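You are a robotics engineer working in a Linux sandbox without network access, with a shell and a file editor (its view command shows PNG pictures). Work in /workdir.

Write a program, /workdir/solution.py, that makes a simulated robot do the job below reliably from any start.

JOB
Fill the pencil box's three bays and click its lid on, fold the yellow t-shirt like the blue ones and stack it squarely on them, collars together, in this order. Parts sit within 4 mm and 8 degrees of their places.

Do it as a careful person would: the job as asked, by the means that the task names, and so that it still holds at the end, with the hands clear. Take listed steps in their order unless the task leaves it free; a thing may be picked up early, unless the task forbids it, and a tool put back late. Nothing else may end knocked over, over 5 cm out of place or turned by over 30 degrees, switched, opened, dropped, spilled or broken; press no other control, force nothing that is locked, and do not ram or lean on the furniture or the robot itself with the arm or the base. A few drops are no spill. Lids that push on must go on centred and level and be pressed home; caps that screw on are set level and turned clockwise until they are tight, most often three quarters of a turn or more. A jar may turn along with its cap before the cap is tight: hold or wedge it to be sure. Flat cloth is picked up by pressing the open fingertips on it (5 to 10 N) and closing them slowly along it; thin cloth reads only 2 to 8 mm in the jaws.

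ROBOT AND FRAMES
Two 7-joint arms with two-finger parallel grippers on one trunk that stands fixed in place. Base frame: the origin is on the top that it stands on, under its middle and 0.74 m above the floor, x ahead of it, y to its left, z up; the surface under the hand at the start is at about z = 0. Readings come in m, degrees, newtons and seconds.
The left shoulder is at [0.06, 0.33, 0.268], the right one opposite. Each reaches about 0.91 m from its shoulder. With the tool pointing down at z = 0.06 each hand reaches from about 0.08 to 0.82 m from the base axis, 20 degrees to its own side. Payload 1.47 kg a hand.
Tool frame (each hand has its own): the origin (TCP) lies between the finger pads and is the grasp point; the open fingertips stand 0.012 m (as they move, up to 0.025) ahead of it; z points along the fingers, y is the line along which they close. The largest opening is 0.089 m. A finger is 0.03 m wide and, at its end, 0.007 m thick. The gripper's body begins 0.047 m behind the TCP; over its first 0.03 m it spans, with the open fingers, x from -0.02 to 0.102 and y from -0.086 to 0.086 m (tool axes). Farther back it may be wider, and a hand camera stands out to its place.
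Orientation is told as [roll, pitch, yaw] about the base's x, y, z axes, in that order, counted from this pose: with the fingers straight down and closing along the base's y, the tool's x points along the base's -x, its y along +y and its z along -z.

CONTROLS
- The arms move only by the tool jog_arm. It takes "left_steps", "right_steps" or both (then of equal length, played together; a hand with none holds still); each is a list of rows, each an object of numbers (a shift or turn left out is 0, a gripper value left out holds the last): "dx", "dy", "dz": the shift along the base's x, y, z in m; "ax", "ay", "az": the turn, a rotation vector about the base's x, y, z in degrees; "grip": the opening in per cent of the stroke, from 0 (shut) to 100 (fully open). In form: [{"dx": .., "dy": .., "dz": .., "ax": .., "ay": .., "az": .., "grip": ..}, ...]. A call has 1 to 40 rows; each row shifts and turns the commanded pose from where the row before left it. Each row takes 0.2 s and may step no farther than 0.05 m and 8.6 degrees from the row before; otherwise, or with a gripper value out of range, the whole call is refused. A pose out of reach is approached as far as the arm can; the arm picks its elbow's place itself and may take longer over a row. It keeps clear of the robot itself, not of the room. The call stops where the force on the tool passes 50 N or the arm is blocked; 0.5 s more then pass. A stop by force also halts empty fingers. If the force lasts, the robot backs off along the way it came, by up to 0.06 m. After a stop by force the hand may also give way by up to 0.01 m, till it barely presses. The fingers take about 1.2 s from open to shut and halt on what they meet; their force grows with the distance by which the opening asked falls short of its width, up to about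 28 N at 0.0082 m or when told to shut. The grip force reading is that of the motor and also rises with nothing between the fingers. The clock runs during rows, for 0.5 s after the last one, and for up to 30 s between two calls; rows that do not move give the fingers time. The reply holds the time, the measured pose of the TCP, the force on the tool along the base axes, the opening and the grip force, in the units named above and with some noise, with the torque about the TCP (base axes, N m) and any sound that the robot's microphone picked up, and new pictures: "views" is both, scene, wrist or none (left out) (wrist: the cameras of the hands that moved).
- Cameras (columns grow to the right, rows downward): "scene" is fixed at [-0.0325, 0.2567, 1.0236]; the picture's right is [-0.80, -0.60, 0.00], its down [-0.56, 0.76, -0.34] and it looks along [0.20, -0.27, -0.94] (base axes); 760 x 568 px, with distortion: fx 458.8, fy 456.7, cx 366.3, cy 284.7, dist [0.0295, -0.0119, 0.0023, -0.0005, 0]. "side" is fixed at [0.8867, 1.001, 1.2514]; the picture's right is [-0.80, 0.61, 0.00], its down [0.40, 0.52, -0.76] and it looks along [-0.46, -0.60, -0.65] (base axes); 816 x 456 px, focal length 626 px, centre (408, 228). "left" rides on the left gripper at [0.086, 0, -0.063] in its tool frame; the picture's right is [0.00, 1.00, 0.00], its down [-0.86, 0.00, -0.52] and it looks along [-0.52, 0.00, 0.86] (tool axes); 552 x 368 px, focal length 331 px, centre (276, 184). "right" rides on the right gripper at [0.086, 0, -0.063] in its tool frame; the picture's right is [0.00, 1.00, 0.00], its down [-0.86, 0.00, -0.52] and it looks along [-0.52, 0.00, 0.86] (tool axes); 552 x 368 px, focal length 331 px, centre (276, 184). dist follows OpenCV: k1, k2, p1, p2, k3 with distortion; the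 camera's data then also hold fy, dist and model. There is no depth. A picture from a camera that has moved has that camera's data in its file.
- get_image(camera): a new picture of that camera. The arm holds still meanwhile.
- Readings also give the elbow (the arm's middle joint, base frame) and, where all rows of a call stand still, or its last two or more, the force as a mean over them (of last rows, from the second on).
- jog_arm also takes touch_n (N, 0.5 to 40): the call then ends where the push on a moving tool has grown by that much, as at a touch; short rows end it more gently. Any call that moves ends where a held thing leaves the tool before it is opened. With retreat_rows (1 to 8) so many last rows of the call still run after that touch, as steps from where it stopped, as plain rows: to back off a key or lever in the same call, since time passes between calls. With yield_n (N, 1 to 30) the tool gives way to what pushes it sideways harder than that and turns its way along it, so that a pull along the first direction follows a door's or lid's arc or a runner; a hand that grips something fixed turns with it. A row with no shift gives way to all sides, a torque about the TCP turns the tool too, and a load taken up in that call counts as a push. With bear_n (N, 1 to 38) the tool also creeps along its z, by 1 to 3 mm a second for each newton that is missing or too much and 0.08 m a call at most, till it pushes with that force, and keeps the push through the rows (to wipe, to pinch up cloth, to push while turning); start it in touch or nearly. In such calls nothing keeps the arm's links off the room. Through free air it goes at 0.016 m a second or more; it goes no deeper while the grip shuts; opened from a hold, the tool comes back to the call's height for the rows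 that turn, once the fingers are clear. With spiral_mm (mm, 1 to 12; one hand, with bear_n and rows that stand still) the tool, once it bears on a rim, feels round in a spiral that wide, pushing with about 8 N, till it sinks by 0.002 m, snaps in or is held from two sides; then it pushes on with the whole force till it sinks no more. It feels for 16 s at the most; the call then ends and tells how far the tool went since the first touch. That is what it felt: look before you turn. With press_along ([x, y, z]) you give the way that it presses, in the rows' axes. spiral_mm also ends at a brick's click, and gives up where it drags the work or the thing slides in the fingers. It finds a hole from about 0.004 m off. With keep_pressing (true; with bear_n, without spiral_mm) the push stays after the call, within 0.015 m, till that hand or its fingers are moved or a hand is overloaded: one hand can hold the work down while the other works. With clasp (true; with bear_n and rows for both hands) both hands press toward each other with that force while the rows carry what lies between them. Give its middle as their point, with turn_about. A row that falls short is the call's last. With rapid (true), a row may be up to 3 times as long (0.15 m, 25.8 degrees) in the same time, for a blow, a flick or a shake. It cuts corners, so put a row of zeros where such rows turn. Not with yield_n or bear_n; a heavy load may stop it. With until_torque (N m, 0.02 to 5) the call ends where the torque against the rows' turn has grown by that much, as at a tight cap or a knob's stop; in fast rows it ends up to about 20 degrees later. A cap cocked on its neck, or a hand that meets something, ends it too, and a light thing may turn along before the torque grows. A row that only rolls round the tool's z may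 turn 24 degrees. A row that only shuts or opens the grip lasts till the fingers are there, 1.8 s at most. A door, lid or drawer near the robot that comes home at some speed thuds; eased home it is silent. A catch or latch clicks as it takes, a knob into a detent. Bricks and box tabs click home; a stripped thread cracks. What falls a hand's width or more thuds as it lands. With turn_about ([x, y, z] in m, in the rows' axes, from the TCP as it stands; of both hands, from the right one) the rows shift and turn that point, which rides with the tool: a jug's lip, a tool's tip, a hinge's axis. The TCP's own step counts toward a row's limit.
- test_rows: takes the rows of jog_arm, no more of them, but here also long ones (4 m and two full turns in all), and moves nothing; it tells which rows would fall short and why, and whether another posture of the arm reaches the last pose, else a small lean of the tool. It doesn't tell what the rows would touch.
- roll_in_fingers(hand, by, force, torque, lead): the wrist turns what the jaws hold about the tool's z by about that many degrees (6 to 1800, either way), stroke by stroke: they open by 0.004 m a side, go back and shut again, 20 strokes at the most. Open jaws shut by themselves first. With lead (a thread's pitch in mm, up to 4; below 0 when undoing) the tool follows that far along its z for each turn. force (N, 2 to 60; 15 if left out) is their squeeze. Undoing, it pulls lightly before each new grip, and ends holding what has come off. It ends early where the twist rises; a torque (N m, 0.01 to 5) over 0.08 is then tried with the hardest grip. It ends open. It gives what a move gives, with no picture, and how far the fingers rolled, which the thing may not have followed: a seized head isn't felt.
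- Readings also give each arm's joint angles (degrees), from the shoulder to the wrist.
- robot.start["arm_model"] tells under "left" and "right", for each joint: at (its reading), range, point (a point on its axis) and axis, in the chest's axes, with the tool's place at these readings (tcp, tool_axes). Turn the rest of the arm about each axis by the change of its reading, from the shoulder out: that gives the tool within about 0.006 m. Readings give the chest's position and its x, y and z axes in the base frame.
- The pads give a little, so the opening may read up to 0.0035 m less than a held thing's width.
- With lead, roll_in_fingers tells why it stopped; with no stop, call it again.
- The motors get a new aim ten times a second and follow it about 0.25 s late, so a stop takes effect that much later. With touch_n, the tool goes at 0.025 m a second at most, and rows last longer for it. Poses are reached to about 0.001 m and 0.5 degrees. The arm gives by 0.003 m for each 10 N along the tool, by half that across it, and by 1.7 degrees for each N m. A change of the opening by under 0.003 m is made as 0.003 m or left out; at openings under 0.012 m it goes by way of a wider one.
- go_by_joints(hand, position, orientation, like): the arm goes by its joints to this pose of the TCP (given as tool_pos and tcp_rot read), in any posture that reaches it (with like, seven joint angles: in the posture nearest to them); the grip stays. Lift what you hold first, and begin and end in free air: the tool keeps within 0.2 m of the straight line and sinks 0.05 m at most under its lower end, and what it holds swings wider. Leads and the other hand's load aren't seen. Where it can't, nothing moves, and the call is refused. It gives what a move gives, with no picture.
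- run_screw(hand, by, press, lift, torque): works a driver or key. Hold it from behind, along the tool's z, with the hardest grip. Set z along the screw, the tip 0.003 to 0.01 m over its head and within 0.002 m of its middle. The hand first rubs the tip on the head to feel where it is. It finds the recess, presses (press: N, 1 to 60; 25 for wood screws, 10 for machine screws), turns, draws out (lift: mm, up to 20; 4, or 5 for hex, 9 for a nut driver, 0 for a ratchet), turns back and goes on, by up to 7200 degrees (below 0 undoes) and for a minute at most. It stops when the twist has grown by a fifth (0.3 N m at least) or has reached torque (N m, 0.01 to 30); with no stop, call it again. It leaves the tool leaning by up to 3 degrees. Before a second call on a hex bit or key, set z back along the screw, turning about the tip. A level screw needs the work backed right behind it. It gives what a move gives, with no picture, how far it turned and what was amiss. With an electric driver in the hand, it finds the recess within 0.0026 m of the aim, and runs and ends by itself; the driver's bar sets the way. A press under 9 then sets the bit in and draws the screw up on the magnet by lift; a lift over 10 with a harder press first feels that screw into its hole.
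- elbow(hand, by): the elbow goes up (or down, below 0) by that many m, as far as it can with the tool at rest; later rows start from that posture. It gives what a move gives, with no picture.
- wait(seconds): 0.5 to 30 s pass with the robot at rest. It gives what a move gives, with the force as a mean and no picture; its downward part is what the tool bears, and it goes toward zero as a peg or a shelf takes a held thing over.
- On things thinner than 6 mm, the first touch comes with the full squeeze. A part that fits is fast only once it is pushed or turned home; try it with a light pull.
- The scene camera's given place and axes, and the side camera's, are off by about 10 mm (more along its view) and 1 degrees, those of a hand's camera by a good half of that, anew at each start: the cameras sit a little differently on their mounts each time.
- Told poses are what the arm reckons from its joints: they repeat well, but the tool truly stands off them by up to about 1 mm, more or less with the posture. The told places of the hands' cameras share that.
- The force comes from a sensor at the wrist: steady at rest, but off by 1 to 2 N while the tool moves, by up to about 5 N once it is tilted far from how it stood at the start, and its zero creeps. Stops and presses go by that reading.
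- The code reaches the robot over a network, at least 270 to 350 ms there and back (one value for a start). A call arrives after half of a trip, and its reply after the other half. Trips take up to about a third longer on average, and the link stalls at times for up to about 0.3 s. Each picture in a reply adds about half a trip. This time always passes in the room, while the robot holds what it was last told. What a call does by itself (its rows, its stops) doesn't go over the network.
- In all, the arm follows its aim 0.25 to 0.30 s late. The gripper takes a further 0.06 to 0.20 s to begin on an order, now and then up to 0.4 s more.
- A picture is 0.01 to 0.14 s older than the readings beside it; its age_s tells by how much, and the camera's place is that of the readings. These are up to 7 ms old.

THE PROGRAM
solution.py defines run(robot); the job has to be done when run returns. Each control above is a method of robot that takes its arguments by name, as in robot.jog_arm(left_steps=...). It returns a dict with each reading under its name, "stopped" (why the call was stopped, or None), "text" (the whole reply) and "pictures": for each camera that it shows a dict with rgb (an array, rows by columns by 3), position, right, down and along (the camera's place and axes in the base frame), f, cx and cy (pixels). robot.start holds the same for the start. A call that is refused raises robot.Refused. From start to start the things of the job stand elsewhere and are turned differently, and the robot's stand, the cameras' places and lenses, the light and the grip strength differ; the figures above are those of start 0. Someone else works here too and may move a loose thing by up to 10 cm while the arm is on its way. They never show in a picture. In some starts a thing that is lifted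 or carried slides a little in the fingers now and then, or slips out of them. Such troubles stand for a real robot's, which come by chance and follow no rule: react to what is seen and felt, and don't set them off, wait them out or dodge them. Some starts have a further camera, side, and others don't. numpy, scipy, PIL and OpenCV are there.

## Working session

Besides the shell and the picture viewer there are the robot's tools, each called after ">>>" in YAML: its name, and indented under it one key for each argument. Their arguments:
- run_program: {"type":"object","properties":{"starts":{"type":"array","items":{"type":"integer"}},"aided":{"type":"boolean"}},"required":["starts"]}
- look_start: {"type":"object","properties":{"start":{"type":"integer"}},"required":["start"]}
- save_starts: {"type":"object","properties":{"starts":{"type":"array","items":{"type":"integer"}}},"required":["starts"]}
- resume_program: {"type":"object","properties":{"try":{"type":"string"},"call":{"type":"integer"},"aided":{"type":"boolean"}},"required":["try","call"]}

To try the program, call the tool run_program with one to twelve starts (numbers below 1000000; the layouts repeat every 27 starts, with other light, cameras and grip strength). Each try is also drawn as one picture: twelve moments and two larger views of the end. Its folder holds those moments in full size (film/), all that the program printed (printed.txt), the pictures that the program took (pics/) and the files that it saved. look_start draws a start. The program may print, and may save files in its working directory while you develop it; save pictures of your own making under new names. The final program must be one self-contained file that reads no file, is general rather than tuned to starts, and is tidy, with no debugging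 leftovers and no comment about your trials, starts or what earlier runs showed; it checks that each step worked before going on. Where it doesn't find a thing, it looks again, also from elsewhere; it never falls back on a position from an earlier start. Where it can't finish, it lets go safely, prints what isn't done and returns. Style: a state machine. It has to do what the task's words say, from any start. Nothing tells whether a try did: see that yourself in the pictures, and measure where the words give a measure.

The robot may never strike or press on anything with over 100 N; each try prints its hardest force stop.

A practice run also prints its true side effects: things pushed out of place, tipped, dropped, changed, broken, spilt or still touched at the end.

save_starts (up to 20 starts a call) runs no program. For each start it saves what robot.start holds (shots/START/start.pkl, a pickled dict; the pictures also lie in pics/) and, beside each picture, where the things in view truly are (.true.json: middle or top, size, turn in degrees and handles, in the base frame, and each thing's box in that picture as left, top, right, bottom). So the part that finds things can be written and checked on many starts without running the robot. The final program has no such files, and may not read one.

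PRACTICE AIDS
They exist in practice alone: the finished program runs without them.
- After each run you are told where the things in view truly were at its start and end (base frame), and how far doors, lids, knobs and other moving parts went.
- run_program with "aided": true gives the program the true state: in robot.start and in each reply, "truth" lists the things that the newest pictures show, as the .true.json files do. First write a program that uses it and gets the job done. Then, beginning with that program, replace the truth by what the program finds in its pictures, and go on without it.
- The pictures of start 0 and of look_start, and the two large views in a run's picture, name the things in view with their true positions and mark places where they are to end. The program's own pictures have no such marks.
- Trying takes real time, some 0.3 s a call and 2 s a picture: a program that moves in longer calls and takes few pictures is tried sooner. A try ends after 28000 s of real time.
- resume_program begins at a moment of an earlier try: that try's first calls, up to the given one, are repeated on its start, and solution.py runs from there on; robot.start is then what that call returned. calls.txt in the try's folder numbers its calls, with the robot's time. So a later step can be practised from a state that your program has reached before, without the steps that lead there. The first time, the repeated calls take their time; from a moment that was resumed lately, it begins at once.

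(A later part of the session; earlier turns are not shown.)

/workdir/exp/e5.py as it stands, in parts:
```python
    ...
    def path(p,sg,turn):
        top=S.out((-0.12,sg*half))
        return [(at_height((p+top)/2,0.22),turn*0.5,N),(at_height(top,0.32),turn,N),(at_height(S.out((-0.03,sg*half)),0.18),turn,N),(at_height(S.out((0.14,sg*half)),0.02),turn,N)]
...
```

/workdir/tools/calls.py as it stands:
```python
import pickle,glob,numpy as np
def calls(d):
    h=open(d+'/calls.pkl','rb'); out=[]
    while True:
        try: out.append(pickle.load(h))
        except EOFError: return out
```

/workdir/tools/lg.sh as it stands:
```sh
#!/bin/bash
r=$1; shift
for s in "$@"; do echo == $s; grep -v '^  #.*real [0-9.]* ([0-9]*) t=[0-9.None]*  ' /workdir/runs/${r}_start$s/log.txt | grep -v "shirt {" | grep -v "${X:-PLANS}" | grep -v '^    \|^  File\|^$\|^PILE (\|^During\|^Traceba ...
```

>>> run_program:
  starts: [1,2,4,7,5,6,0,3,8,12,13,26]
  aided: true

```text
start 1: the program ran to its end; ended at 295 s after 116 calls; force stops 0; side effects: none; picture: runs/021_start1/film.png
truly, at the start (base frame, m): pencil box middle [0.292, 0.092, 0.007], turned 159.0 degrees; flat highlighter middle [0.244, -0.025, 0.014], turned 135.0 degrees; small glue stick middle [0.234, -0.085, 0.016], turned 135.0 degrees; school eraser middle [0.393, -0.113, 0.008], turned -132.0 degrees; pencil box lid middle [0.166, -0.102, 0.019], turned 135.0 degrees; yellow t-shirt middle [-0.073, 0.165, 0.032], its own corners (two of the hem, then the upper outer ends) [[-0.01, 0.213, 0.001], [-0.065, 0.166, 0.001], [-0.169, 0.219, 0.001], [0.015, 0.132, 0.001]], the middle of its top edge [-0.155, 0.137, 0.005], 21% lying open; school things board middle [0.202, -0.067,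 0.006], turned 135.0 degrees
truly, at the end (base frame, m): pencil box middle [0.292, 0.092, 0.007], turned 159.0 degrees; flat highlighter middle [0.244, -0.025, 0.014], turned 135.0 degrees; small glue stick middle [0.234, -0.085, 0.016], turned 135.0 degrees; school eraser middle [0.393, -0.113, 0.008], turned -132.0 degrees; pencil box lid middle [0.166, -0.102, 0.019], turned 135.0 degrees; yellow t-shirt middle [-0.251, 0.526, 0.061], its own corners (two of the hem, then the upper outer ends) [[-0.304, 0.442, 0.062], [-0.32, 0.479, 0.062], [-0.301, 0.525, 0.064], [-0.194, 0.491, 0.056]], the middle of its top edge [-0.319, 0.459, 0.063], 25% lying open; folded t-shirt middle [-0.277, 0.525, 0.037], turned 138.0 degrees; folded t-shirt middle [-0.282, 0.513, 0.016], turned 135.0 degrees; shirt board middle [-0.278, 0.517, 0.003], turned 136.0 degrees

start 2: the program ran to its end; ended at 296 s after 114 calls; force stops 0; side effects: none; picture: runs/021_start2/film.png
truly, at the start (base frame, m): pencil box middle [0.315, 0.091, 0.007], turned 128.0 degrees; flat highlighter middle [0.246, -0.029, 0.014], turned 133.0 degrees; small glue stick middle [0.234, -0.088, 0.016], turned 133.0 degrees; school eraser middle [0.186, 0.107, 0.008], turned -40.0 degrees; pencil box lid middle [0.166, -0.104, 0.019], turned 133.0 degrees; yellow t-shirt middle [-0.058, 0.177, 0.032], its own corners (two of the hem, then the upper outer ends) [[-0.001, 0.233, 0.001], [-0.05, 0.179, 0.001], [-0.16, 0.218, 0.001], [0.034, 0.156, 0.001]], the middle of its top edge [-0.136, 0.139, 0.005], 21% lying open; school things board middle [0.203, -0.07, 0.006], turned 133.0 degrees
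truly, at the end (base frame, m): pencil box middle [0.315, 0.091, 0.007], turned 128.0 degrees; flat highlighter middle [0.246, -0.029, 0.014], turned 133.0 degrees; small glue stick middle [0.234, -0.088, 0.016], turned 133.0 degrees; school eraser middle [0.186, 0.107, 0.008], turned -40.0 degrees; pencil box lid middle [0.166, -0.104, 0.019], turned 133.0 degrees; yellow t-shirt middle [-0.273, 0.516, 0.062], its own corners (two of the hem, then the upper outer ends) [[-0.334, 0.445, 0.057], [-0.33, 0.467, 0.064], [-0.317, 0.516, 0.064], [-0.269, 0.456, 0.056]], the middle of its top edge [-0.346, 0.454, 0.055], 26% lying open; folded t-shirt middle [-0.278, 0.507, 0.037], turned 132.0 degrees; folded t-shirt middle [-0.289, 0.497, 0.016], turned 129.0 degrees; shirt board middle [-0.283, 0.496, 0.003], turned 131.0 degrees

start 4: the program ran to its end; ended at 321 s after 127 calls; force stops 0; side effects: none; picture: runs/021_start4/film.png
truly, at the start (base frame, m): pencil box middle [0.295, 0.096, 0.007], turned 136.0 degrees; flat highlighter middle [0.244, -0.025, 0.014], turned 135.0 degrees; small glue stick middle [0.234, -0.085, 0.016], turned 135.0 degrees; school eraser middle [0.335, -0.057, 0.011], turned -130.0 degrees; pencil box lid middle [0.166, -0.103, 0.019], turned 135.0 degrees; yellow t-shirt middle [-0.043, 0.179, 0.032], its own corners (two of the hem, then the upper outer ends) [[0.013, 0.235, 0.001], [-0.035, 0.181, 0.001], [-0.145, 0.22, 0.001], [0.049, 0.158, 0.001]], the middle of its top edge [-0.121, 0.141, 0.005], 21% lying open; school things board middle [0.202, -0.067, 0.006], turned 135.0 degrees
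truly, at the end (base frame, m): pencil box middle [0.295, 0.096, 0.007], turned 136.0 degrees; flat highlighter middle [0.244, -0.025, 0.014], turned 135.0 degrees; small glue stick middle [0.234, -0.085, 0.016], turned 135.0 degrees; school eraser middle [0.335, -0.057, 0.011], turned -130.0 degrees; pencil box lid middle [0.166, -0.103, 0.019], turned 135.0 degrees; yellow t-shirt middle [-0.241, 0.555, 0.057], its own corners (two of the hem, then the upper outer ends) [[-0.291, 0.494, 0.055], [-0.299, 0.513, 0.062], [-0.265, 0.503, 0.067], [-0.245, 0.488, 0.057]], the middle of its top edge [-0.332, 0.5, 0.049], 27% lying open; folded t-shirt middle [-0.289, 0.531, 0.037], turned 129.0 degrees; folded t-shirt middle [-0.303, 0.522, 0.016], turned 127.0 degrees; shirt board middle [-0.295, 0.52, 0.003], turned 128.0 degrees

start 7: the program ran to its end; ended at 341 s after 135 calls; force stops 0; side effects: none; picture: runs/021_start7/film.png
truly, at the start (base frame, m): pencil box middle [0.327, 0.03, 0.007], turned 148.0 degrees; flat highlighter middle [0.247, -0.021, 0.014], turned 131.0 degrees; small glue stick middle [0.232, -0.08, 0.016], turned 131.0 degrees; school eraser middle [0.138, -0.196, 0.008], turned -161.0 degrees; pencil box lid middle [0.164, -0.093, 0.019], turned 131.0 degrees; yellow t-shirt middle [-0.112, 0.158, 0.032], its own corners (two of the hem, then the upper outer ends) [[-0.043, 0.198, 0.001], [-0.104, 0.158, 0.001], [-0.2, 0.225, 0.001], [-0.029, 0.114, 0.001]], the middle of its top edge [-0.197, 0.142, 0.005], 20% lying open; school things board middle [0.202, -0.06, 0.006], turned 131.0 degrees
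truly, at the end (base frame, m): pencil box middle [0.327, 0.03, 0.007], turned 148.0 degrees; flat highlighter middle [0.247, -0.021, 0.014], turned 131.0 degrees; small glue stick middle [0.232, -0.08, 0.016], turned 131.0 degrees; school eraser middle [0.138, -0.196, 0.008], turned -161.0 degrees; pencil box lid middle [0.164, -0.093, 0.019], turned 131.0 degrees; yellow t-shirt middle [-0.26, 0.53, 0.06], its own corners (two of the hem, then the upper outer ends) [[-0.326, 0.469, 0.063], [-0.308, 0.494, 0.069], [-0.283, 0.52, 0.065], [-0.21, 0.463, 0.05]], the middle of its top edge [-0.345, 0.466, 0.053], 28% lying open; folded t-shirt middle [-0.275, 0.514, 0.037], turned 131.0 degrees; folded t-shirt middle [-0.284, 0.506, 0.016], turned 129.0 degrees; shirt board middle [-0.278, 0.506, 0.003], turned 130.0 degrees

start 5: the program ran to its end; ended at 269 s after 112 calls; force stops 0; side effects: none; picture: runs/021_start5/film.png
truly, at the start (base frame, m): pencil box middle [0.331, 0.006, 0.007], turned 127.0 degrees; flat highlighter middle [0.281, -0.071, 0.014], turned 130.0 degrees; small glue stick middle [0.265, -0.13, 0.016], turned 130.0 degrees; school eraser middle [0.477, -0.009, 0.008], turned 132.0 degrees; pencil box lid middle [0.197, -0.142, 0.019], turned 130.0 degrees; yellow t-shirt middle [-0.071, 0.142, 0.032], its own corners (two of the hem, then the upper outer ends) [[-0.004, 0.185, 0.001], [-0.063, 0.143, 0.001], [-0.162, 0.204, 0.001], [0.015, 0.102, 0.001]], the middle of its top edge [-0.155, 0.121, 0.005], 20% lying open; school things board middle [0.235, -0.109, 0.006], turned 130.0 degrees
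truly, at the end (base frame, m): pencil box middle [0.331, 0.006, 0.007], turned 127.0 degrees; flat highlighter middle [0.281, -0.071, 0.014], turned 130.0 degrees; small glue stick middle [0.265, -0.13, 0.016], turned 130.0 degrees; school eraser middle [0.477, -0.009, 0.008], turned 132.0 degrees; pencil box lid middle [0.197, -0.142, 0.019], turned 130.0 degrees; yellow t-shirt middle [-0.252, 0.506, 0.062], its own corners (two of the hem, then the upper outer ends) [[-0.326, 0.452, 0.054], [-0.315, 0.494, 0.061], [-0.307, 0.521, 0.066], [-0.257, 0.45, 0.056]], the middle of its top edge [-0.337, 0.462, 0.054], 26% lying open; folded t-shirt middle [-0.257, 0.494, 0.037], turned 134.0 degrees; folded t-shirt middle [-0.264, 0.483, 0.016], turned 132.0 degrees; shirt board middle [-0.26, 0.485, 0.003], turned 133.0 degrees

start 6: the program ran to its end; ended at 255 s after 96 calls; force stops 0; side effects: school tee is still touched; picture: runs/021_start6/film.png
truly, at the start (base frame, m): pencil box middle [0.326, 0.038, 0.007], turned 130.0 degrees; flat highlighter middle [0.15, 0.045, 0.008], turned -108.0 degrees; small glue stick middle [0.269, -0.12, 0.016], turned 135.0 degrees; school eraser middle [0.343, -0.112, 0.014], turned -114.0 degrees; pencil box lid middle [0.202, -0.138, 0.019], turned 135.0 degrees; yellow t-shirt middle [-0.004, 0.153, 0.032], its own corners (two of the hem, then the upper outer ends) [[0.059, 0.202, 0.001], [0.004, 0.154, 0.001], [-0.101, 0.204, 0.001], [0.086, 0.122, 0.001]], the middle of its top edge [-0.085, 0.123, 0.005], 20% lying open; school things board middle [0.237, -0.102, 0.006], turned 135.0 degrees
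truly, at the end (base frame, m): pencil box middle [0.326, 0.038, 0.007], turned 130.0 degrees; flat highlighter middle [0.15, 0.045, 0.008], turned -108.0 degrees; small glue stick middle [0.269, -0.12, 0.016], turned 135.0 degrees; school eraser middle [0.343, -0.112, 0.014], turned -114.0 degrees; pencil box lid middle [0.202, -0.138, 0.019], turned 135.0 degrees; yellow t-shirt middle [-0.31, 0.353, 0.041], its own corners (two of the hem, then the upper outer ends) [[-0.474, 0.243, 0.018], [-0.49, 0.327, 0.02], [-0.289, 0.473, 0.076], [-0.23, 0.334, 0.016]], the middle of its top edge [-0.189, 0.42, 0.113], 38% lying open; folded t-shirt middle [-0.235, 0.499, 0.037], turned 123.0 degrees; folded t-shirt middle [-0.243, 0.493, 0.016], turned 120.0 degrees; shirt board middle [-0.237, 0.492, 0.003], turned 122.0 degrees
  return _methods._mean(a, axis=axis, dtype=dtype,
  ret = ret.dtype.type(ret / rcount)

start 0: the program ran to its end; ended at 300 s after 118 calls; force stops 0; side effects: none; picture: runs/021_start0/film.png
truly, at the start (base frame, m): pencil box middle [0.347, -0.022, 0.007], turned 134.0 degrees; flat highlighter middle [0.23, -0.311, 0.008], turned -16.0 degrees; small glue stick middle [0.304, -0.155, 0.016], turned 135.0 degrees; school eraser middle [0.422, -0.204, 0.008], turned 176.0 degrees; pencil box lid middle [0.237, -0.173, 0.019], turned 135.0 degrees; yellow t-shirt middle [0.015, 0.129, 0.032], its own corners (two of the hem, then the upper outer ends) [[0.068, 0.188, 0.001], [0.022, 0.131, 0.001], [-0.089, 0.164, 0.001], [0.108, 0.113, 0.001]], the middle of its top edge [-0.061, 0.086, 0.005], 20% lying open; school things board middle [0.272, -0.138, 0.006], turned 135.0 degrees
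truly, at the end (base frame, m): pencil box middle [0.347, -0.022, 0.007], turned 134.0 degrees; flat highlighter middle [0.23, -0.311, 0.008], turned -16.0 degrees; small glue stick middle [0.304, -0.155, 0.016], turned 135.0 degrees; school eraser middle [0.422, -0.204, 0.008], turned 176.0 degrees; pencil box lid middle [0.237, -0.173, 0.019], turned 135.0 degrees; yellow t-shirt middle [-0.198, 0.472, 0.061], its own corners (two of the hem, then the upper outer ends) [[-0.243, 0.395, 0.066], [-0.247, 0.425, 0.063], [-0.252, 0.475, 0.06], [-0.151, 0.403, 0.052]], the middle of its top edge [-0.274, 0.401, 0.057], 26% lying open; folded t-shirt middle [-0.207, 0.474, 0.037], turned 140.0 degrees; folded t-shirt middle [-0.213, 0.457, 0.016], turned 137.0 degrees; shirt board middle [-0.211, 0.463, 0.003], turned 139.0 degrees

start 3: the program ran to its end; ended at 299 s after 116 calls; force stops 0; side effects: none; picture: runs/021_start3/film.png
truly, at the start (base frame, m): pencil box middle [0.405, 0.004, 0.007], turned 144.0 degrees; flat highlighter middle [0.315, -0.085, 0.014], turned 138.0 degrees; small glue stick middle [0.307, -0.146, 0.016], turned 138.0 degrees; school eraser middle [0.216, -0.301, 0.008], turned -61.0 degrees; pencil box lid middle [0.241, -0.167, 0.019], turned 138.0 degrees; yellow t-shirt middle [0.05, 0.131, 0.032], its own corners (two of the hem, then the upper outer ends) [[0.11, 0.182, 0.001], [0.057, 0.132, 0.001], [-0.049, 0.18, 0.001], [0.14, 0.102, 0.001]], the middle of its top edge [-0.031, 0.099, 0.005], 21% lying open; school things board middle [0.274, -0.13, 0.006], turned 138.0 degrees
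truly, at the end (base frame, m): pencil box middle [0.405, 0.004, 0.007], turned 144.0 degrees; flat highlighter middle [0.315, -0.085, 0.014], turned 138.0 degrees; small glue stick middle [0.307, -0.146, 0.016], turned 138.0 degrees; school eraser middle [0.216, -0.301, 0.008], turned -61.0 degrees; pencil box lid middle [0.241, -0.167, 0.019], turned 138.0 degrees; yellow t-shirt middle [-0.18, 0.456, 0.062], its own corners (two of the hem, then the upper outer ends) [[-0.259, 0.41, 0.061], [-0.241, 0.467, 0.058], [-0.223, 0.488, 0.057], [-0.184, 0.416, 0.059]], the middle of its top edge [-0.275, 0.422, 0.053], 26% lying open; folded t-shirt middle [-0.197, 0.458, 0.037], turned 116.0 degrees; folded t-shirt middle [-0.204, 0.449, 0.016], turned 114.0 degrees; shirt board middle [-0.202, 0.451, 0.003], turned 116.0 degrees

start 8: the program ran to its end; ended at 285 s after 112 calls; force stops 0; side effects: none; picture: runs/021_start8/film.png
truly, at the start (base frame, m): pencil box middle [0.372, -0.002, 0.007], turned 123.0 degrees; flat highlighter middle [0.31, -0.092, 0.014], turned 132.0 degrees; small glue stick middle [0.296, -0.151, 0.016], turned 132.0 degrees; school eraser middle [0.453, -0.139, 0.008], turned -69.0 degrees; pencil box lid middle [0.228, -0.165, 0.019], turned 132.0 degrees; yellow t-shirt middle [0.049, 0.165, 0.032], its own corners (two of the hem, then the upper outer ends) [[0.108, 0.219, 0.001], [0.057, 0.167, 0.001], [-0.051, 0.211, 0.001], [0.14, 0.14, 0.001]], the middle of its top edge [-0.03, 0.13, 0.005], 20% lying open; school things board middle [0.265, -0.132, 0.006], turned 132.0 degrees
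truly, at the end (base frame, m): pencil box middle [0.372, -0.002, 0.007], turned 123.0 degrees; flat highlighter middle [0.31, -0.092, 0.014], turned 132.0 degrees; small glue stick middle [0.296, -0.151, 0.016], turned 132.0 degrees; school eraser middle [0.453, -0.139, 0.008], turned -69.0 degrees; pencil box lid middle [0.228, -0.165, 0.019], turned 132.0 degrees; yellow t-shirt middle [-0.206, 0.475, 0.061], its own corners (two of the hem, then the upper outer ends) [[-0.247, 0.393, 0.056], [-0.252, 0.415, 0.058], [-0.268, 0.47, 0.057], [-0.134, 0.422, 0.054]], the middle of its top edge [-0.256, 0.386, 0.055], 26% lying open; folded t-shirt middle [-0.214, 0.464, 0.037], turned 150.0 degrees; folded t-shirt middle [-0.212, 0.448, 0.016], turned 147.0 degrees; shirt board middle [-0.213, 0.457, 0.003], turned 149.0 degrees

start 12: the program ran to its end; ended at 273 s after 110 calls; force stops 0; side effects: none; picture: runs/021_start12/film.png
truly, at the start (base frame, m): pencil box middle [0.257, 0.474, 0.007], turned -124.0 degrees; flat highlighter middle [0.314, 0.384, 0.014], turned -140.0 degrees; small glue stick middle [0.373, 0.369, 0.016], turned -140.0 degrees; school eraser middle [0.117, 0.459, 0.008], turned -4.0 degrees; pencil box lid middle [0.385, 0.3, 0.019], turned -140.0 degrees; yellow t-shirt middle [0.143, 0.033, 0.032], its own corners (two of the hem, then the upper outer ends) [[0.103, 0.102, 0.001], [0.143, 0.041, 0.001], [0.079, -0.056, 0.001], [0.186, 0.118, 0.001]], the middle of its top edge [0.162, -0.052, 0.005], 20% lying open
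truly, at the end (base frame, m): pencil box middle [0.257, 0.474, 0.007], turned -124.0 degrees; flat highlighter middle [0.314, 0.384, 0.014], turned -140.0 degrees; small glue stick middle [0.373, 0.369, 0.016], turned -140.0 degrees; school eraser middle [0.117, 0.459, 0.008], turned -4.0 degrees; pencil box lid middle [0.385, 0.3, 0.019], turned -140.0 degrees; yellow t-shirt middle [-0.243, -0.133, 0.062], its own corners (two of the hem, then the upper outer ends) [[-0.168, -0.193, 0.063], [-0.206, -0.189, 0.06], [-0.244, -0.19, 0.053], [-0.183, -0.108, 0.064]], the middle of its top edge [-0.178, -0.209, 0.06], 27% lying open; school things board middle [0.353, 0.338, 0.006], turned -140.0 degrees; folded t-shirt middle [-0.242, -0.135, 0.037], turned -117.0 degrees; folded t-shirt middle [-0.225, -0.135, 0.016], turned -120.0 degrees; shirt board middle [-0.232, -0.135, 0.003], turned -118.0 degrees

start 13: the program ran to its end; ended at 319 s after 130 calls; force stops 0; side effects: none; picture: runs/021_start13/film.png
truly, at the start (base frame, m): pencil box middle [0.199, 0.456, 0.007], turned -115.0 degrees; flat highlighter middle [0.308, 0.385, 0.014], turned -135.0 degrees; small glue stick middle [0.368, 0.375, 0.016], turned -135.0 degrees; school eraser middle [0.346, 0.17, 0.008], turned -163.0 degrees; pencil box lid middle [0.385, 0.308, 0.019], turned -135.0 degrees; yellow t-shirt middle [0.135, 0.065, 0.032], its own corners (two of the hem, then the upper outer ends) [[0.088, 0.13, 0.001], [0.134, 0.073, 0.001], [0.078, -0.029, 0.001], [0.17, 0.153, 0.001]], the middle of its top edge [0.161, -0.018, 0.005], 21% lying open; school things board middle [0.35, 0.343, 0.006], turned -135.0 degrees
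truly, at the end (base frame, m): pencil box middle [0.199, 0.456, 0.007], turned -115.0 degrees; flat highlighter middle [0.308, 0.385, 0.014], turned -135.0 degrees; small glue stick middle [0.368, 0.375, 0.016], turned -135.0 degrees; school eraser middle [0.37, 0.179, 0.008], turned -123.0 degrees; pencil box lid middle [0.385, 0.308, 0.019], turned -135.0 degrees; yellow t-shirt middle [-0.273, -0.147, 0.062], its own corners (two of the hem, then the upper outer ends) [[-0.211, -0.191, 0.069], [-0.24, -0.231, 0.069], [-0.317, -0.189, 0.062], [-0.202, -0.131, 0.06]], the middle of its top edge [-0.227, -0.234, 0.062], 26% lying open; school things board middle [0.35, 0.343, 0.006], turned -135.0 degrees; folded t-shirt middle [-0.262, -0.138, 0.037], turned -139.0 degrees; folded t-shirt middle [-0.255, -0.147, 0.016], turned -142.0 degrees; shirt board middle [-0.255, -0.14, 0.003], turned -140.0 degrees

start 26: the program ran to its end; ended at 258 s after 108 calls; force stops 0; side effects: none; picture: runs/021_start26/film.png
truly, at the start (base frame, m): pencil box middle [0.293, 0.501, 0.007], turned -150.0 degrees; flat highlighter middle [0.204, 0.523, 0.008], turned 40.0 degrees; small glue stick middle [0.438, 0.446, 0.016], turned -135.0 degrees; school eraser middle [0.6, 0.401, 0.008], turned 77.0 degrees; pencil box lid middle [0.456, 0.378, 0.019], turned -135.0 degrees; yellow t-shirt middle [0.208, 0.117, 0.032], its own corners (two of the hem, then the upper outer ends) [[0.156, 0.177, 0.001], [0.207, 0.125, 0.001], [0.159, 0.018, 0.001], [0.236, 0.207, 0.001]], the middle of its top edge [0.24, 0.036, 0.005], 20% lying open
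truly, at the end (base frame, m): pencil box middle [0.293, 0.501, 0.007], turned -150.0 degrees; flat highlighter middle [0.204, 0.523, 0.008], turned 40.0 degrees; small glue stick middle [0.438, 0.446, 0.016], turned -135.0 degrees; school eraser middle [0.6, 0.401, 0.008], turned 77.0 degrees; pencil box lid middle [0.456, 0.378, 0.019], turned -135.0 degrees; yellow t-shirt middle [-0.213, -0.075, 0.062], its own corners (two of the hem, then the upper outer ends) [[-0.143, -0.135, 0.056], [-0.243, -0.155, 0.058], [-0.248, -0.139, 0.057], [-0.138, -0.066, 0.055]], the middle of its top edge [-0.169, -0.174, 0.054], 26% lying open; school things board middle [0.421, 0.414, 0.006], turned -135.0 degrees; folded t-shirt middle [-0.188, -0.069, 0.037], turned -134.0 degrees; folded t-shirt middle [-0.178, -0.074, 0.016], turned -136.0 degrees; shirt board middle [-0.181, -0.07, 0.003], turned -135.0 degrees
```

```bash
cd /workdir; tools/lg.sh 021 1 2 4 7 5 6 0 3 8 12 13 26 | grep '==\|FLAP\|SHOULDERS\|SETBACK\|Error' | cut -c1-70 | tr '\n' ' ' | sed 's/==/\n/g'; rm -f view/a.png; python3 tools/stage.py view/a.png 400 4 021 COLLAR:1:0.28:0.004 1 2 4 7 5 6 0 3 8 12 13 26
```

```text
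 1 SHOULDERS [0.316 0.328] [0.039 0.011] -4.020 FLAP 0 SHOULDERS [0.418 0.411] [-0.012  0.007] -1.639 
 2 SHOULDERS [0.288 0.311] [0.081 0.026] -4.965 FLAP 1 SHOULDERS [0.41  0.405] [-0.012 -0.004] -0.759 
 4 SHOULDERS [0.313 0.317] [ 0.046 -0.008] -1.142 FLAP 2 SHOULDERS [0.424 0.422] [-0.007  0.001] 0.502 
 7 SHOULDERS [0.298 0.302] [0.075 0.004] -0.697 FLAP 3 SHOULDERS [0.41  0.405] [-0.012 -0.003] 0.418 
 5 SHOULDERS [0.282 0.289] [0.092 0.022] -4.553 FLAP 0 SHOULDERS [0.409 0.403] [-0.01  -0.003] 0.806 
 6 SHOULDERS [0.295 0.3  ] [0.083 0.021] -5.334 FLAP 1 SHOULDERS [0.407 0.408] [-0.015  0.001] 0.403 SETBACK stopped in row 4 (right hand): the held thing left the tool; t 
 0 SHOULDERS [0.295 0.304] [0.081 0.018] -3.627 FLAP 2 SHOULDERS [0.409 0.405] [-0.008  0.002] 0.111 
 3 SHOULDERS [0.305 0.31 ] [0.053 0.005] -2.062 FLAP 3 SHOULDERS [0.407 0.398] [-0.015 -0.001] -0.536 
 8 SHOULDERS [0.291 0.304] [0.081 0.017] -3.431 FLAP 0 SHOULDERS [0.409 0.403] [-0.013 -0.002] 0.104 
 12 SHOULDERS [0.284 0.289] [ 0.078 -0.007] -0.916 FLAP 1 SHOULDERS [0.412 0.404] [-0.011  0.006] -0.383 
 13 SHOULDERS [0.286 0.302] [0.069 0.017] -5.300 FLAP 2 SHOULDERS [0.401 0.393] [-0.016  0.004] -0.071 FLAP 4 SHOULDERS [0.394 0.396] [-0.021  0.003] 0.042 
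 26 SHOULDERS [0.289 0.301] [0.086 0.021] -7.658 FLAP 3 SHOULDERS [0.414 0.411] [-0.009  0.003] 2.585 
```

View /workdir/view/a.png

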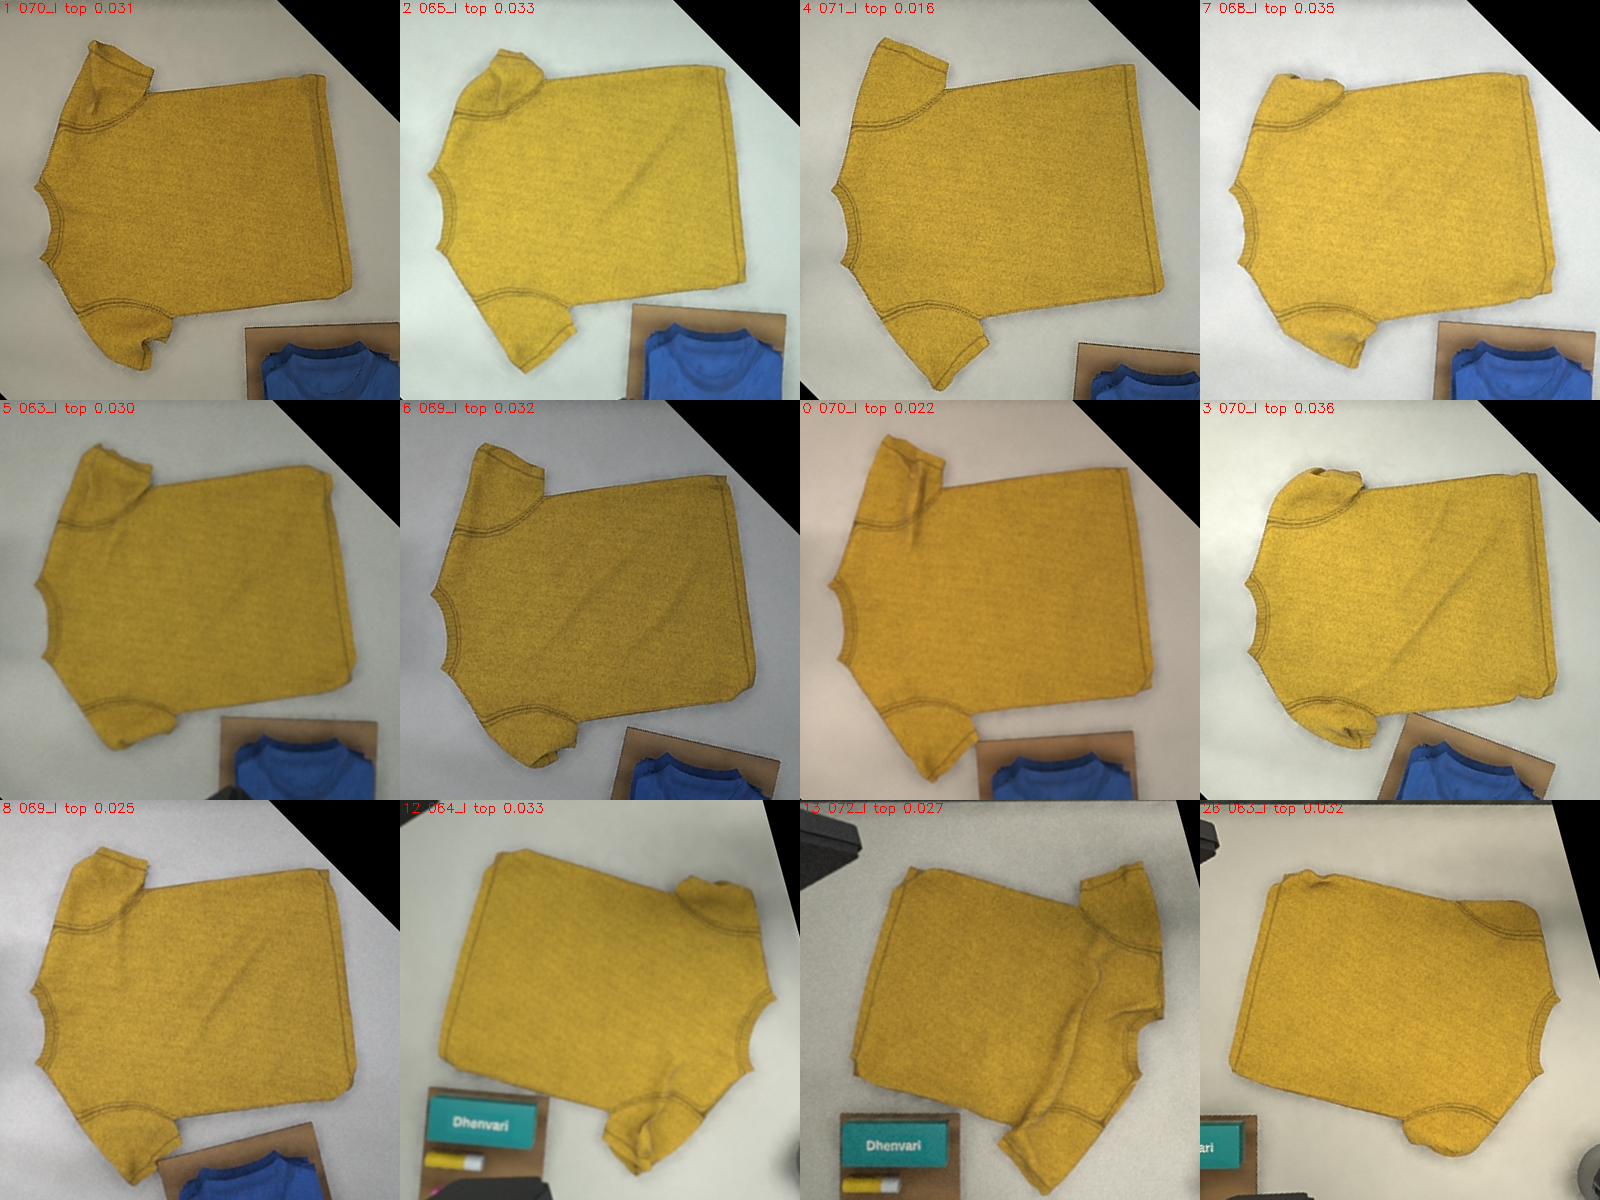

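```bash
cd /workdir && tools/lg.sh 021 1 2 4 7 5 6 0 3 8 12 13 26 | grep '==\|HALF\|PACKET\|ONPILE' | sed -e 's/PACKET ([^)]*)/P/' -e 's/\[(\[.*\])\]//' | cut -c1-110 | tr '\n' ' ' | sed 's/==/\n/g'; rm -f view/a.png; python3 tools/stage.py view/a.png 310 6 021 HALF:0:0.24:0.008,PACKET:0:0.16:0.012,ONPILE:0:0.16:0.055 1 2 4 7 5 6 0 3 8 12 13 26
```

```text
 1 HALF False 0.429  0.184 [[0.072, 0.082, 0.089, 0.101], [-0.085, -0.09, -0.091, -0.093]] P [0.206 0.191] 0.973 P [0.208 0.194] 0.964 P [0.212 0.195] 0.930 ONPILE [-0.     0.006] -2.499 
 2 HALF True 0.430  0.185 [[0.073, 0.086, 0.091, 0.1], [-0.077, -0.088, -0.093, -0.101]] P [0.213 0.203] 0.957 P [0.211 0.204] 0.953 P [0.209 0.201] 0.927 ONPILE [-0.007  0.007] -2.250 
 4 HALF True 0.434  0.189 [[0.078, 0.088, 0.092, 0.1], [-0.081, -0.084, -0.085, -0.093]] P [0.221 0.194] 0.967 P [0.224 0.194] 0.965 P [0.212 0.2  ] 0.939 ONPILE [ 0.007 -0.001] -3.749 
 7 HALF False 0.436  0.191 [[0.076, 0.089, 0.095, 0.1], [-0.08, -0.091, -0.096, -0.101]] P [0.218 0.205] 0.948 P [0.22  0.206] 0.938 P [0.212 0.201] 0.952 ONPILE [-0.017 -0.001] -2.250 
 5 HALF True 0.432  0.187 [[0.065, 0.078, 0.085, 0.089], [-0.067, -0.086, -0.09, -0.093]] P [0.216 0.189] 0.970 P [0.219 0.191] 0.956 P [0.209 0.181] 0.956 ONPILE [-0.006 -0.007] -7.250 
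 6 HALF False 0.432  0.187 [[0.069, 0.08, 0.086, 0.094], [-0.074, -0.087, -0.092, -0.1]] HALF True 0.222  -0.022 [[0.089, 0.174, 0.149, nan], [-0.088, -0.063, nan, nan]] 
 0 HALF False 0.434  0.189 [[0.082, 0.084, 0.088, 0.096], [-0.067, -0.086, -0.095, -0.104]] P [0.212 0.195] 0.967 P [0.214 0.197] 0.966 P [0.211 0.194] 0.949 ONPILE [-0.004  0.006] -7.999 
 3 HALF True 0.431  0.186 [[0.074, 0.084, 0.089, 0.102], [-0.07, -0.083, -0.09, -0.098]] P [0.21  0.192] 0.948 P [0.21  0.193] 0.956 P [0.208 0.193] 0.947 ONPILE [-0.004  0.01 ] -4.749 
 8 HALF False 0.431  0.186 [[0.075, 0.082, 0.089, 0.101], [-0.076, -0.085, -0.09, -0.099]] P [0.207 0.188] 0.966 P [0.207 0.191] 0.966 P [0.207 0.188] 0.961 ONPILE [-0.008  0.003] -1.999 
 12 HALF True 0.432  0.187 [[0.071, 0.085, 0.096, 0.109], [-0.071, -0.087, -0.094, -0.102]] P [0.215 0.251] 0.896 P [0.215 0.255] 0.894 P [0.208 0.211] 0.920 ONPILE [0.004 0.006] -25.000 
 13 HALF False 0.432  0.187 [[0.07, 0.088, 0.093, 0.098], [-0.075, -0.087, -0.088, -0.099]] P [0.206 0.19 ] 0.969 P [0.207 0.192] 0.964 P [0.211 0.189] 0.943 ONPILE [ 0.001 -0.015] -2.500 
 26 HALF True 0.434  0.189 [[0.078, 0.083, 0.09, 0.108], [-0.074, -0.081, -0.085, -0.092]] P [0.221 0.186] 0.977 P [0.222 0.187] 0.973 P [0.216 0.184] 0.949 ONPILE [-0.    -0.023] -16.000 
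```

View /workdir/view/a.png

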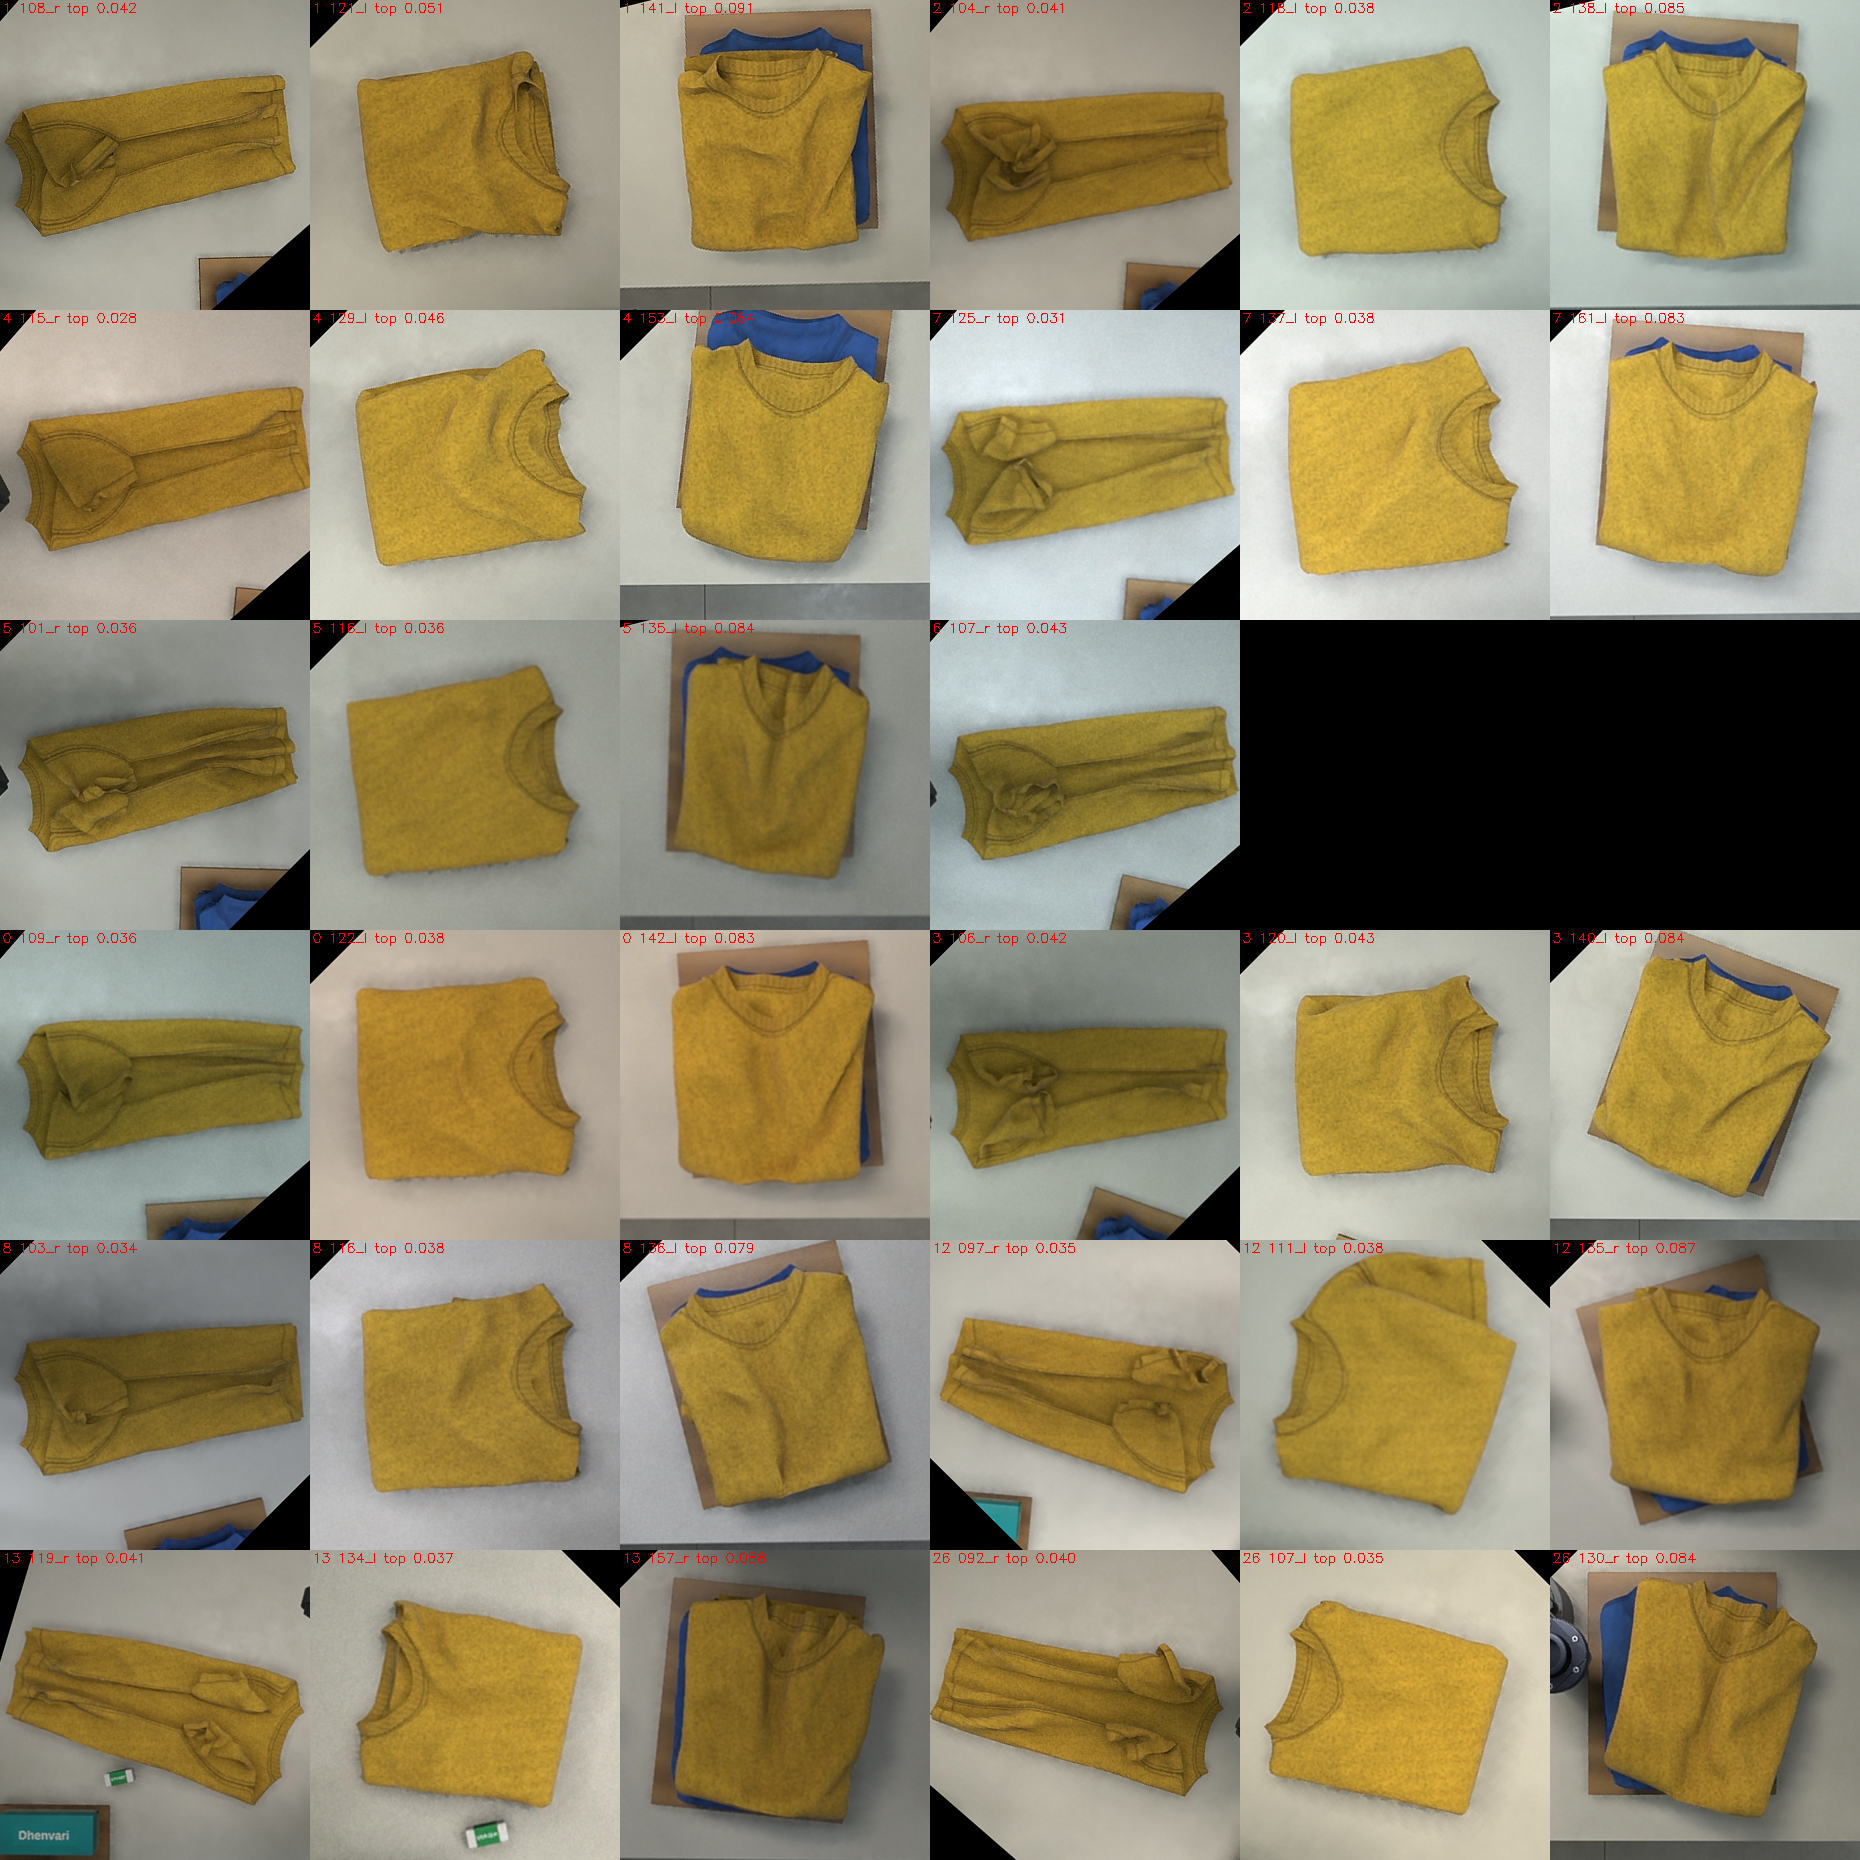

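```bash
cd /workdir && cat > tools/onpile.py <<'E'
import sys; sys.path.insert(0,'/workdir/tools')
from shots import *
np.set_printoptions(precision=0,suppress=True,linewidth=200)
for s in sys.argv[2:]:
    C=calls(f'/workdir/runs/{sys.argv[1]}_start{s}'); P=[]
    for c,a,r in C:
        for t in r.get('truth') or []:
            if t['name']=='folded t-shirt' and t['centre'][2]>0.03: P.append(t)
            if t['name']=='yellow t-shirt': Y=t
    p=P[-1]; a=np.radians(p['yaw']+90); R=np.array([[np.cos(a),-np.sin(a)],[np.sin(a),np.cos(a)]]); f=lambda x:(((np.array(x)[...,:2]-p['centre'][:2])@R)*1000).round().astype(int).tolist()
    print(s,'pile0',f(P[0]['centre']),P[0]['yaw']-p['yaw'],'mid',f(Y['centre']),'neck',f(Y['neck']),'corners',sorted(f(Y['corners']),key=lambda c:(c[0]>0,c[1]>0)),'top',Y['top_z'])
E
python3 tools/onpile.py 021 1 2 4 7 5 0 3 8 12 13 26; grep -n -B6 -A3 'left the tool' runs/021_start6/log.txt | cut -c1-260 | head -14
```

```text
1 pile0 [1, 0] -1.0 mid [-18, 19] neck [77, 13] corners [[-110, -66], [-109, 105], [59, -88], [87, 102]] top 0.091
2 pile0 [-2, -7] 0.0 mid [-10, -3] neck [86, -6] corners [[-103, -89], [-106, 83], [79, -99], [74, 104]] top 0.085
4 pile0 [-33, -1] 1.0 mid [-52, 12] neck [53, -3] corners [[-152, -70], [-132, 96], [38, -98], [54, 92]] top 0.084
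7 pile0 [2, -1] 0.0 mid [-22, -2] neck [84, -10] corners [[-126, -80], [-103, 91], [71, -109], [78, 97]] top 0.083
5 pile0 [3, 0] 0.0 mid [-12, -5] neck [80, -33] corners [[-120, -73], [-94, 93], [72, -92], [89, 78]] top 0.084
0 pile0 [6, 0] 0.0 mid [-4, 8] neck [99, -4] corners [[-109, -72], [-92, 102], [81, -100], [88, 94]] top 0.083
3 pile0 [2, 0] 1.0 mid [-14, 9] neck [86, -2] corners [[-117, -66], [-94, 102], [69, -104], [85, 91]] top 0.084
8 pile0 [0, 0] 0.0 mid [-14, 1] neck [89, 3] corners [[-113, -82], [-108, 82], [83, -92], [72, 101]] top 0.079
12 pile0 [4, 0] 0.0 mid [-2, 1] neck [91, -37] corners [[-120, -50], [-47, 117], [34, -130], [113, 72]] top 0.087
13 pile0 [1, 0] 0.0 mid [0, -14] neck [95, -37] corners [[-103, -92], [-90, 73], [80, -113], [97, 76]] top 0.088
26 pile0 [1, -1] 0.0 mid [-14, -22] neck [87, -62] corners [[-129, -75], [-81, 82], [45, -137], [108, 47]] top 0.084
106-  #86 go_by_joints real 3.4 (1899) t=230.0  ('l', [-0.1755, 0.1539, 0.0965], [-0.4, 0.3, 0.4], 0.0274)  
107-  #87 go_by_joints real 1.5 (1900) t=231.6  ('r', [-0.3122, -0.0563, 0.4247], [-0.2, 0.4, 0.1], 0.0884)  
108-  #88 go_by_joints real 3.3 (1904) t=234.7  ('r', [-0.2605, 0.0227, 0.0967], [-0.1, 0.6, 0.1], 0.0884)  
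109-  #89 jog_arm real 2.1 (1906) t=236.8  ('l', [-0.176, 0.1544, 0.0968], [-0.4, 0.4, 0.5], 0.0274) ('r', [-0.2606, 0.0227, 0.097], [0.0, 0.5, 0.0], 0.0266)  
110-  #90 jog_arm real 10.5 (1916) t=238.5  ('l', [-0.179, 0.154, 0.0296], [-0.1, 1.9, 8.5], 0.0281) ('r', [-0.2616, 0.024, 0.0321], [0.1, 0.3, 5.8], 0.0274)  
111-  #91 jog_arm real 90.8 (2007) t=244.8  ('l', [-0.1783, 0.1528, 0.0302], [-0.3, -0.1, 6.9], 0.0044) ('r', [-0.2622, 0.0246, 0.0315], [-0.9, 1.2, 6.8], 0.0015)  
112:  #92 jog_arm real 22.8 (2030) t=246.5 stopped in row 4 (right hand): the held thing left the tool; the commanded pose is now the ('l', [-0.1796, 0.1591, 0.1394], [-0.7, 0.3, 0.1], 0.003) ('r', [-0.2681, 0.0245, 0.1383], [0.0, 0.6, 0.0], 0.0004)  
113:SETBACK stopped in row 4 (right hand): the held thing left the tool; the commanded pose is now the measured one
114-  #93 go_by_joints real 33.3 (2063) t=248.8  ('l', [-0.2502, 0.4436, 0.1998], [-0.1, -0.1, 0.2], 0.003)  
115-  #94 go_by_joints real 39.7 (2103) t=252.4  ('r', [-0.3215, 0.0757, 0.4038], [0.2, 0.4, -0.1], 0.0004)  
116-  #95 jog_arm real 21.3 (2124) t=254.7  ('r', [-0.3212, 0.0762, 0.4036], [0.0, 0.5, -0.1], 0.0888)  
--
129-    ~~~~~~~~~~^^^^^^^^^^^^^^
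130-  File "solution.py", line 1821, in carry
```

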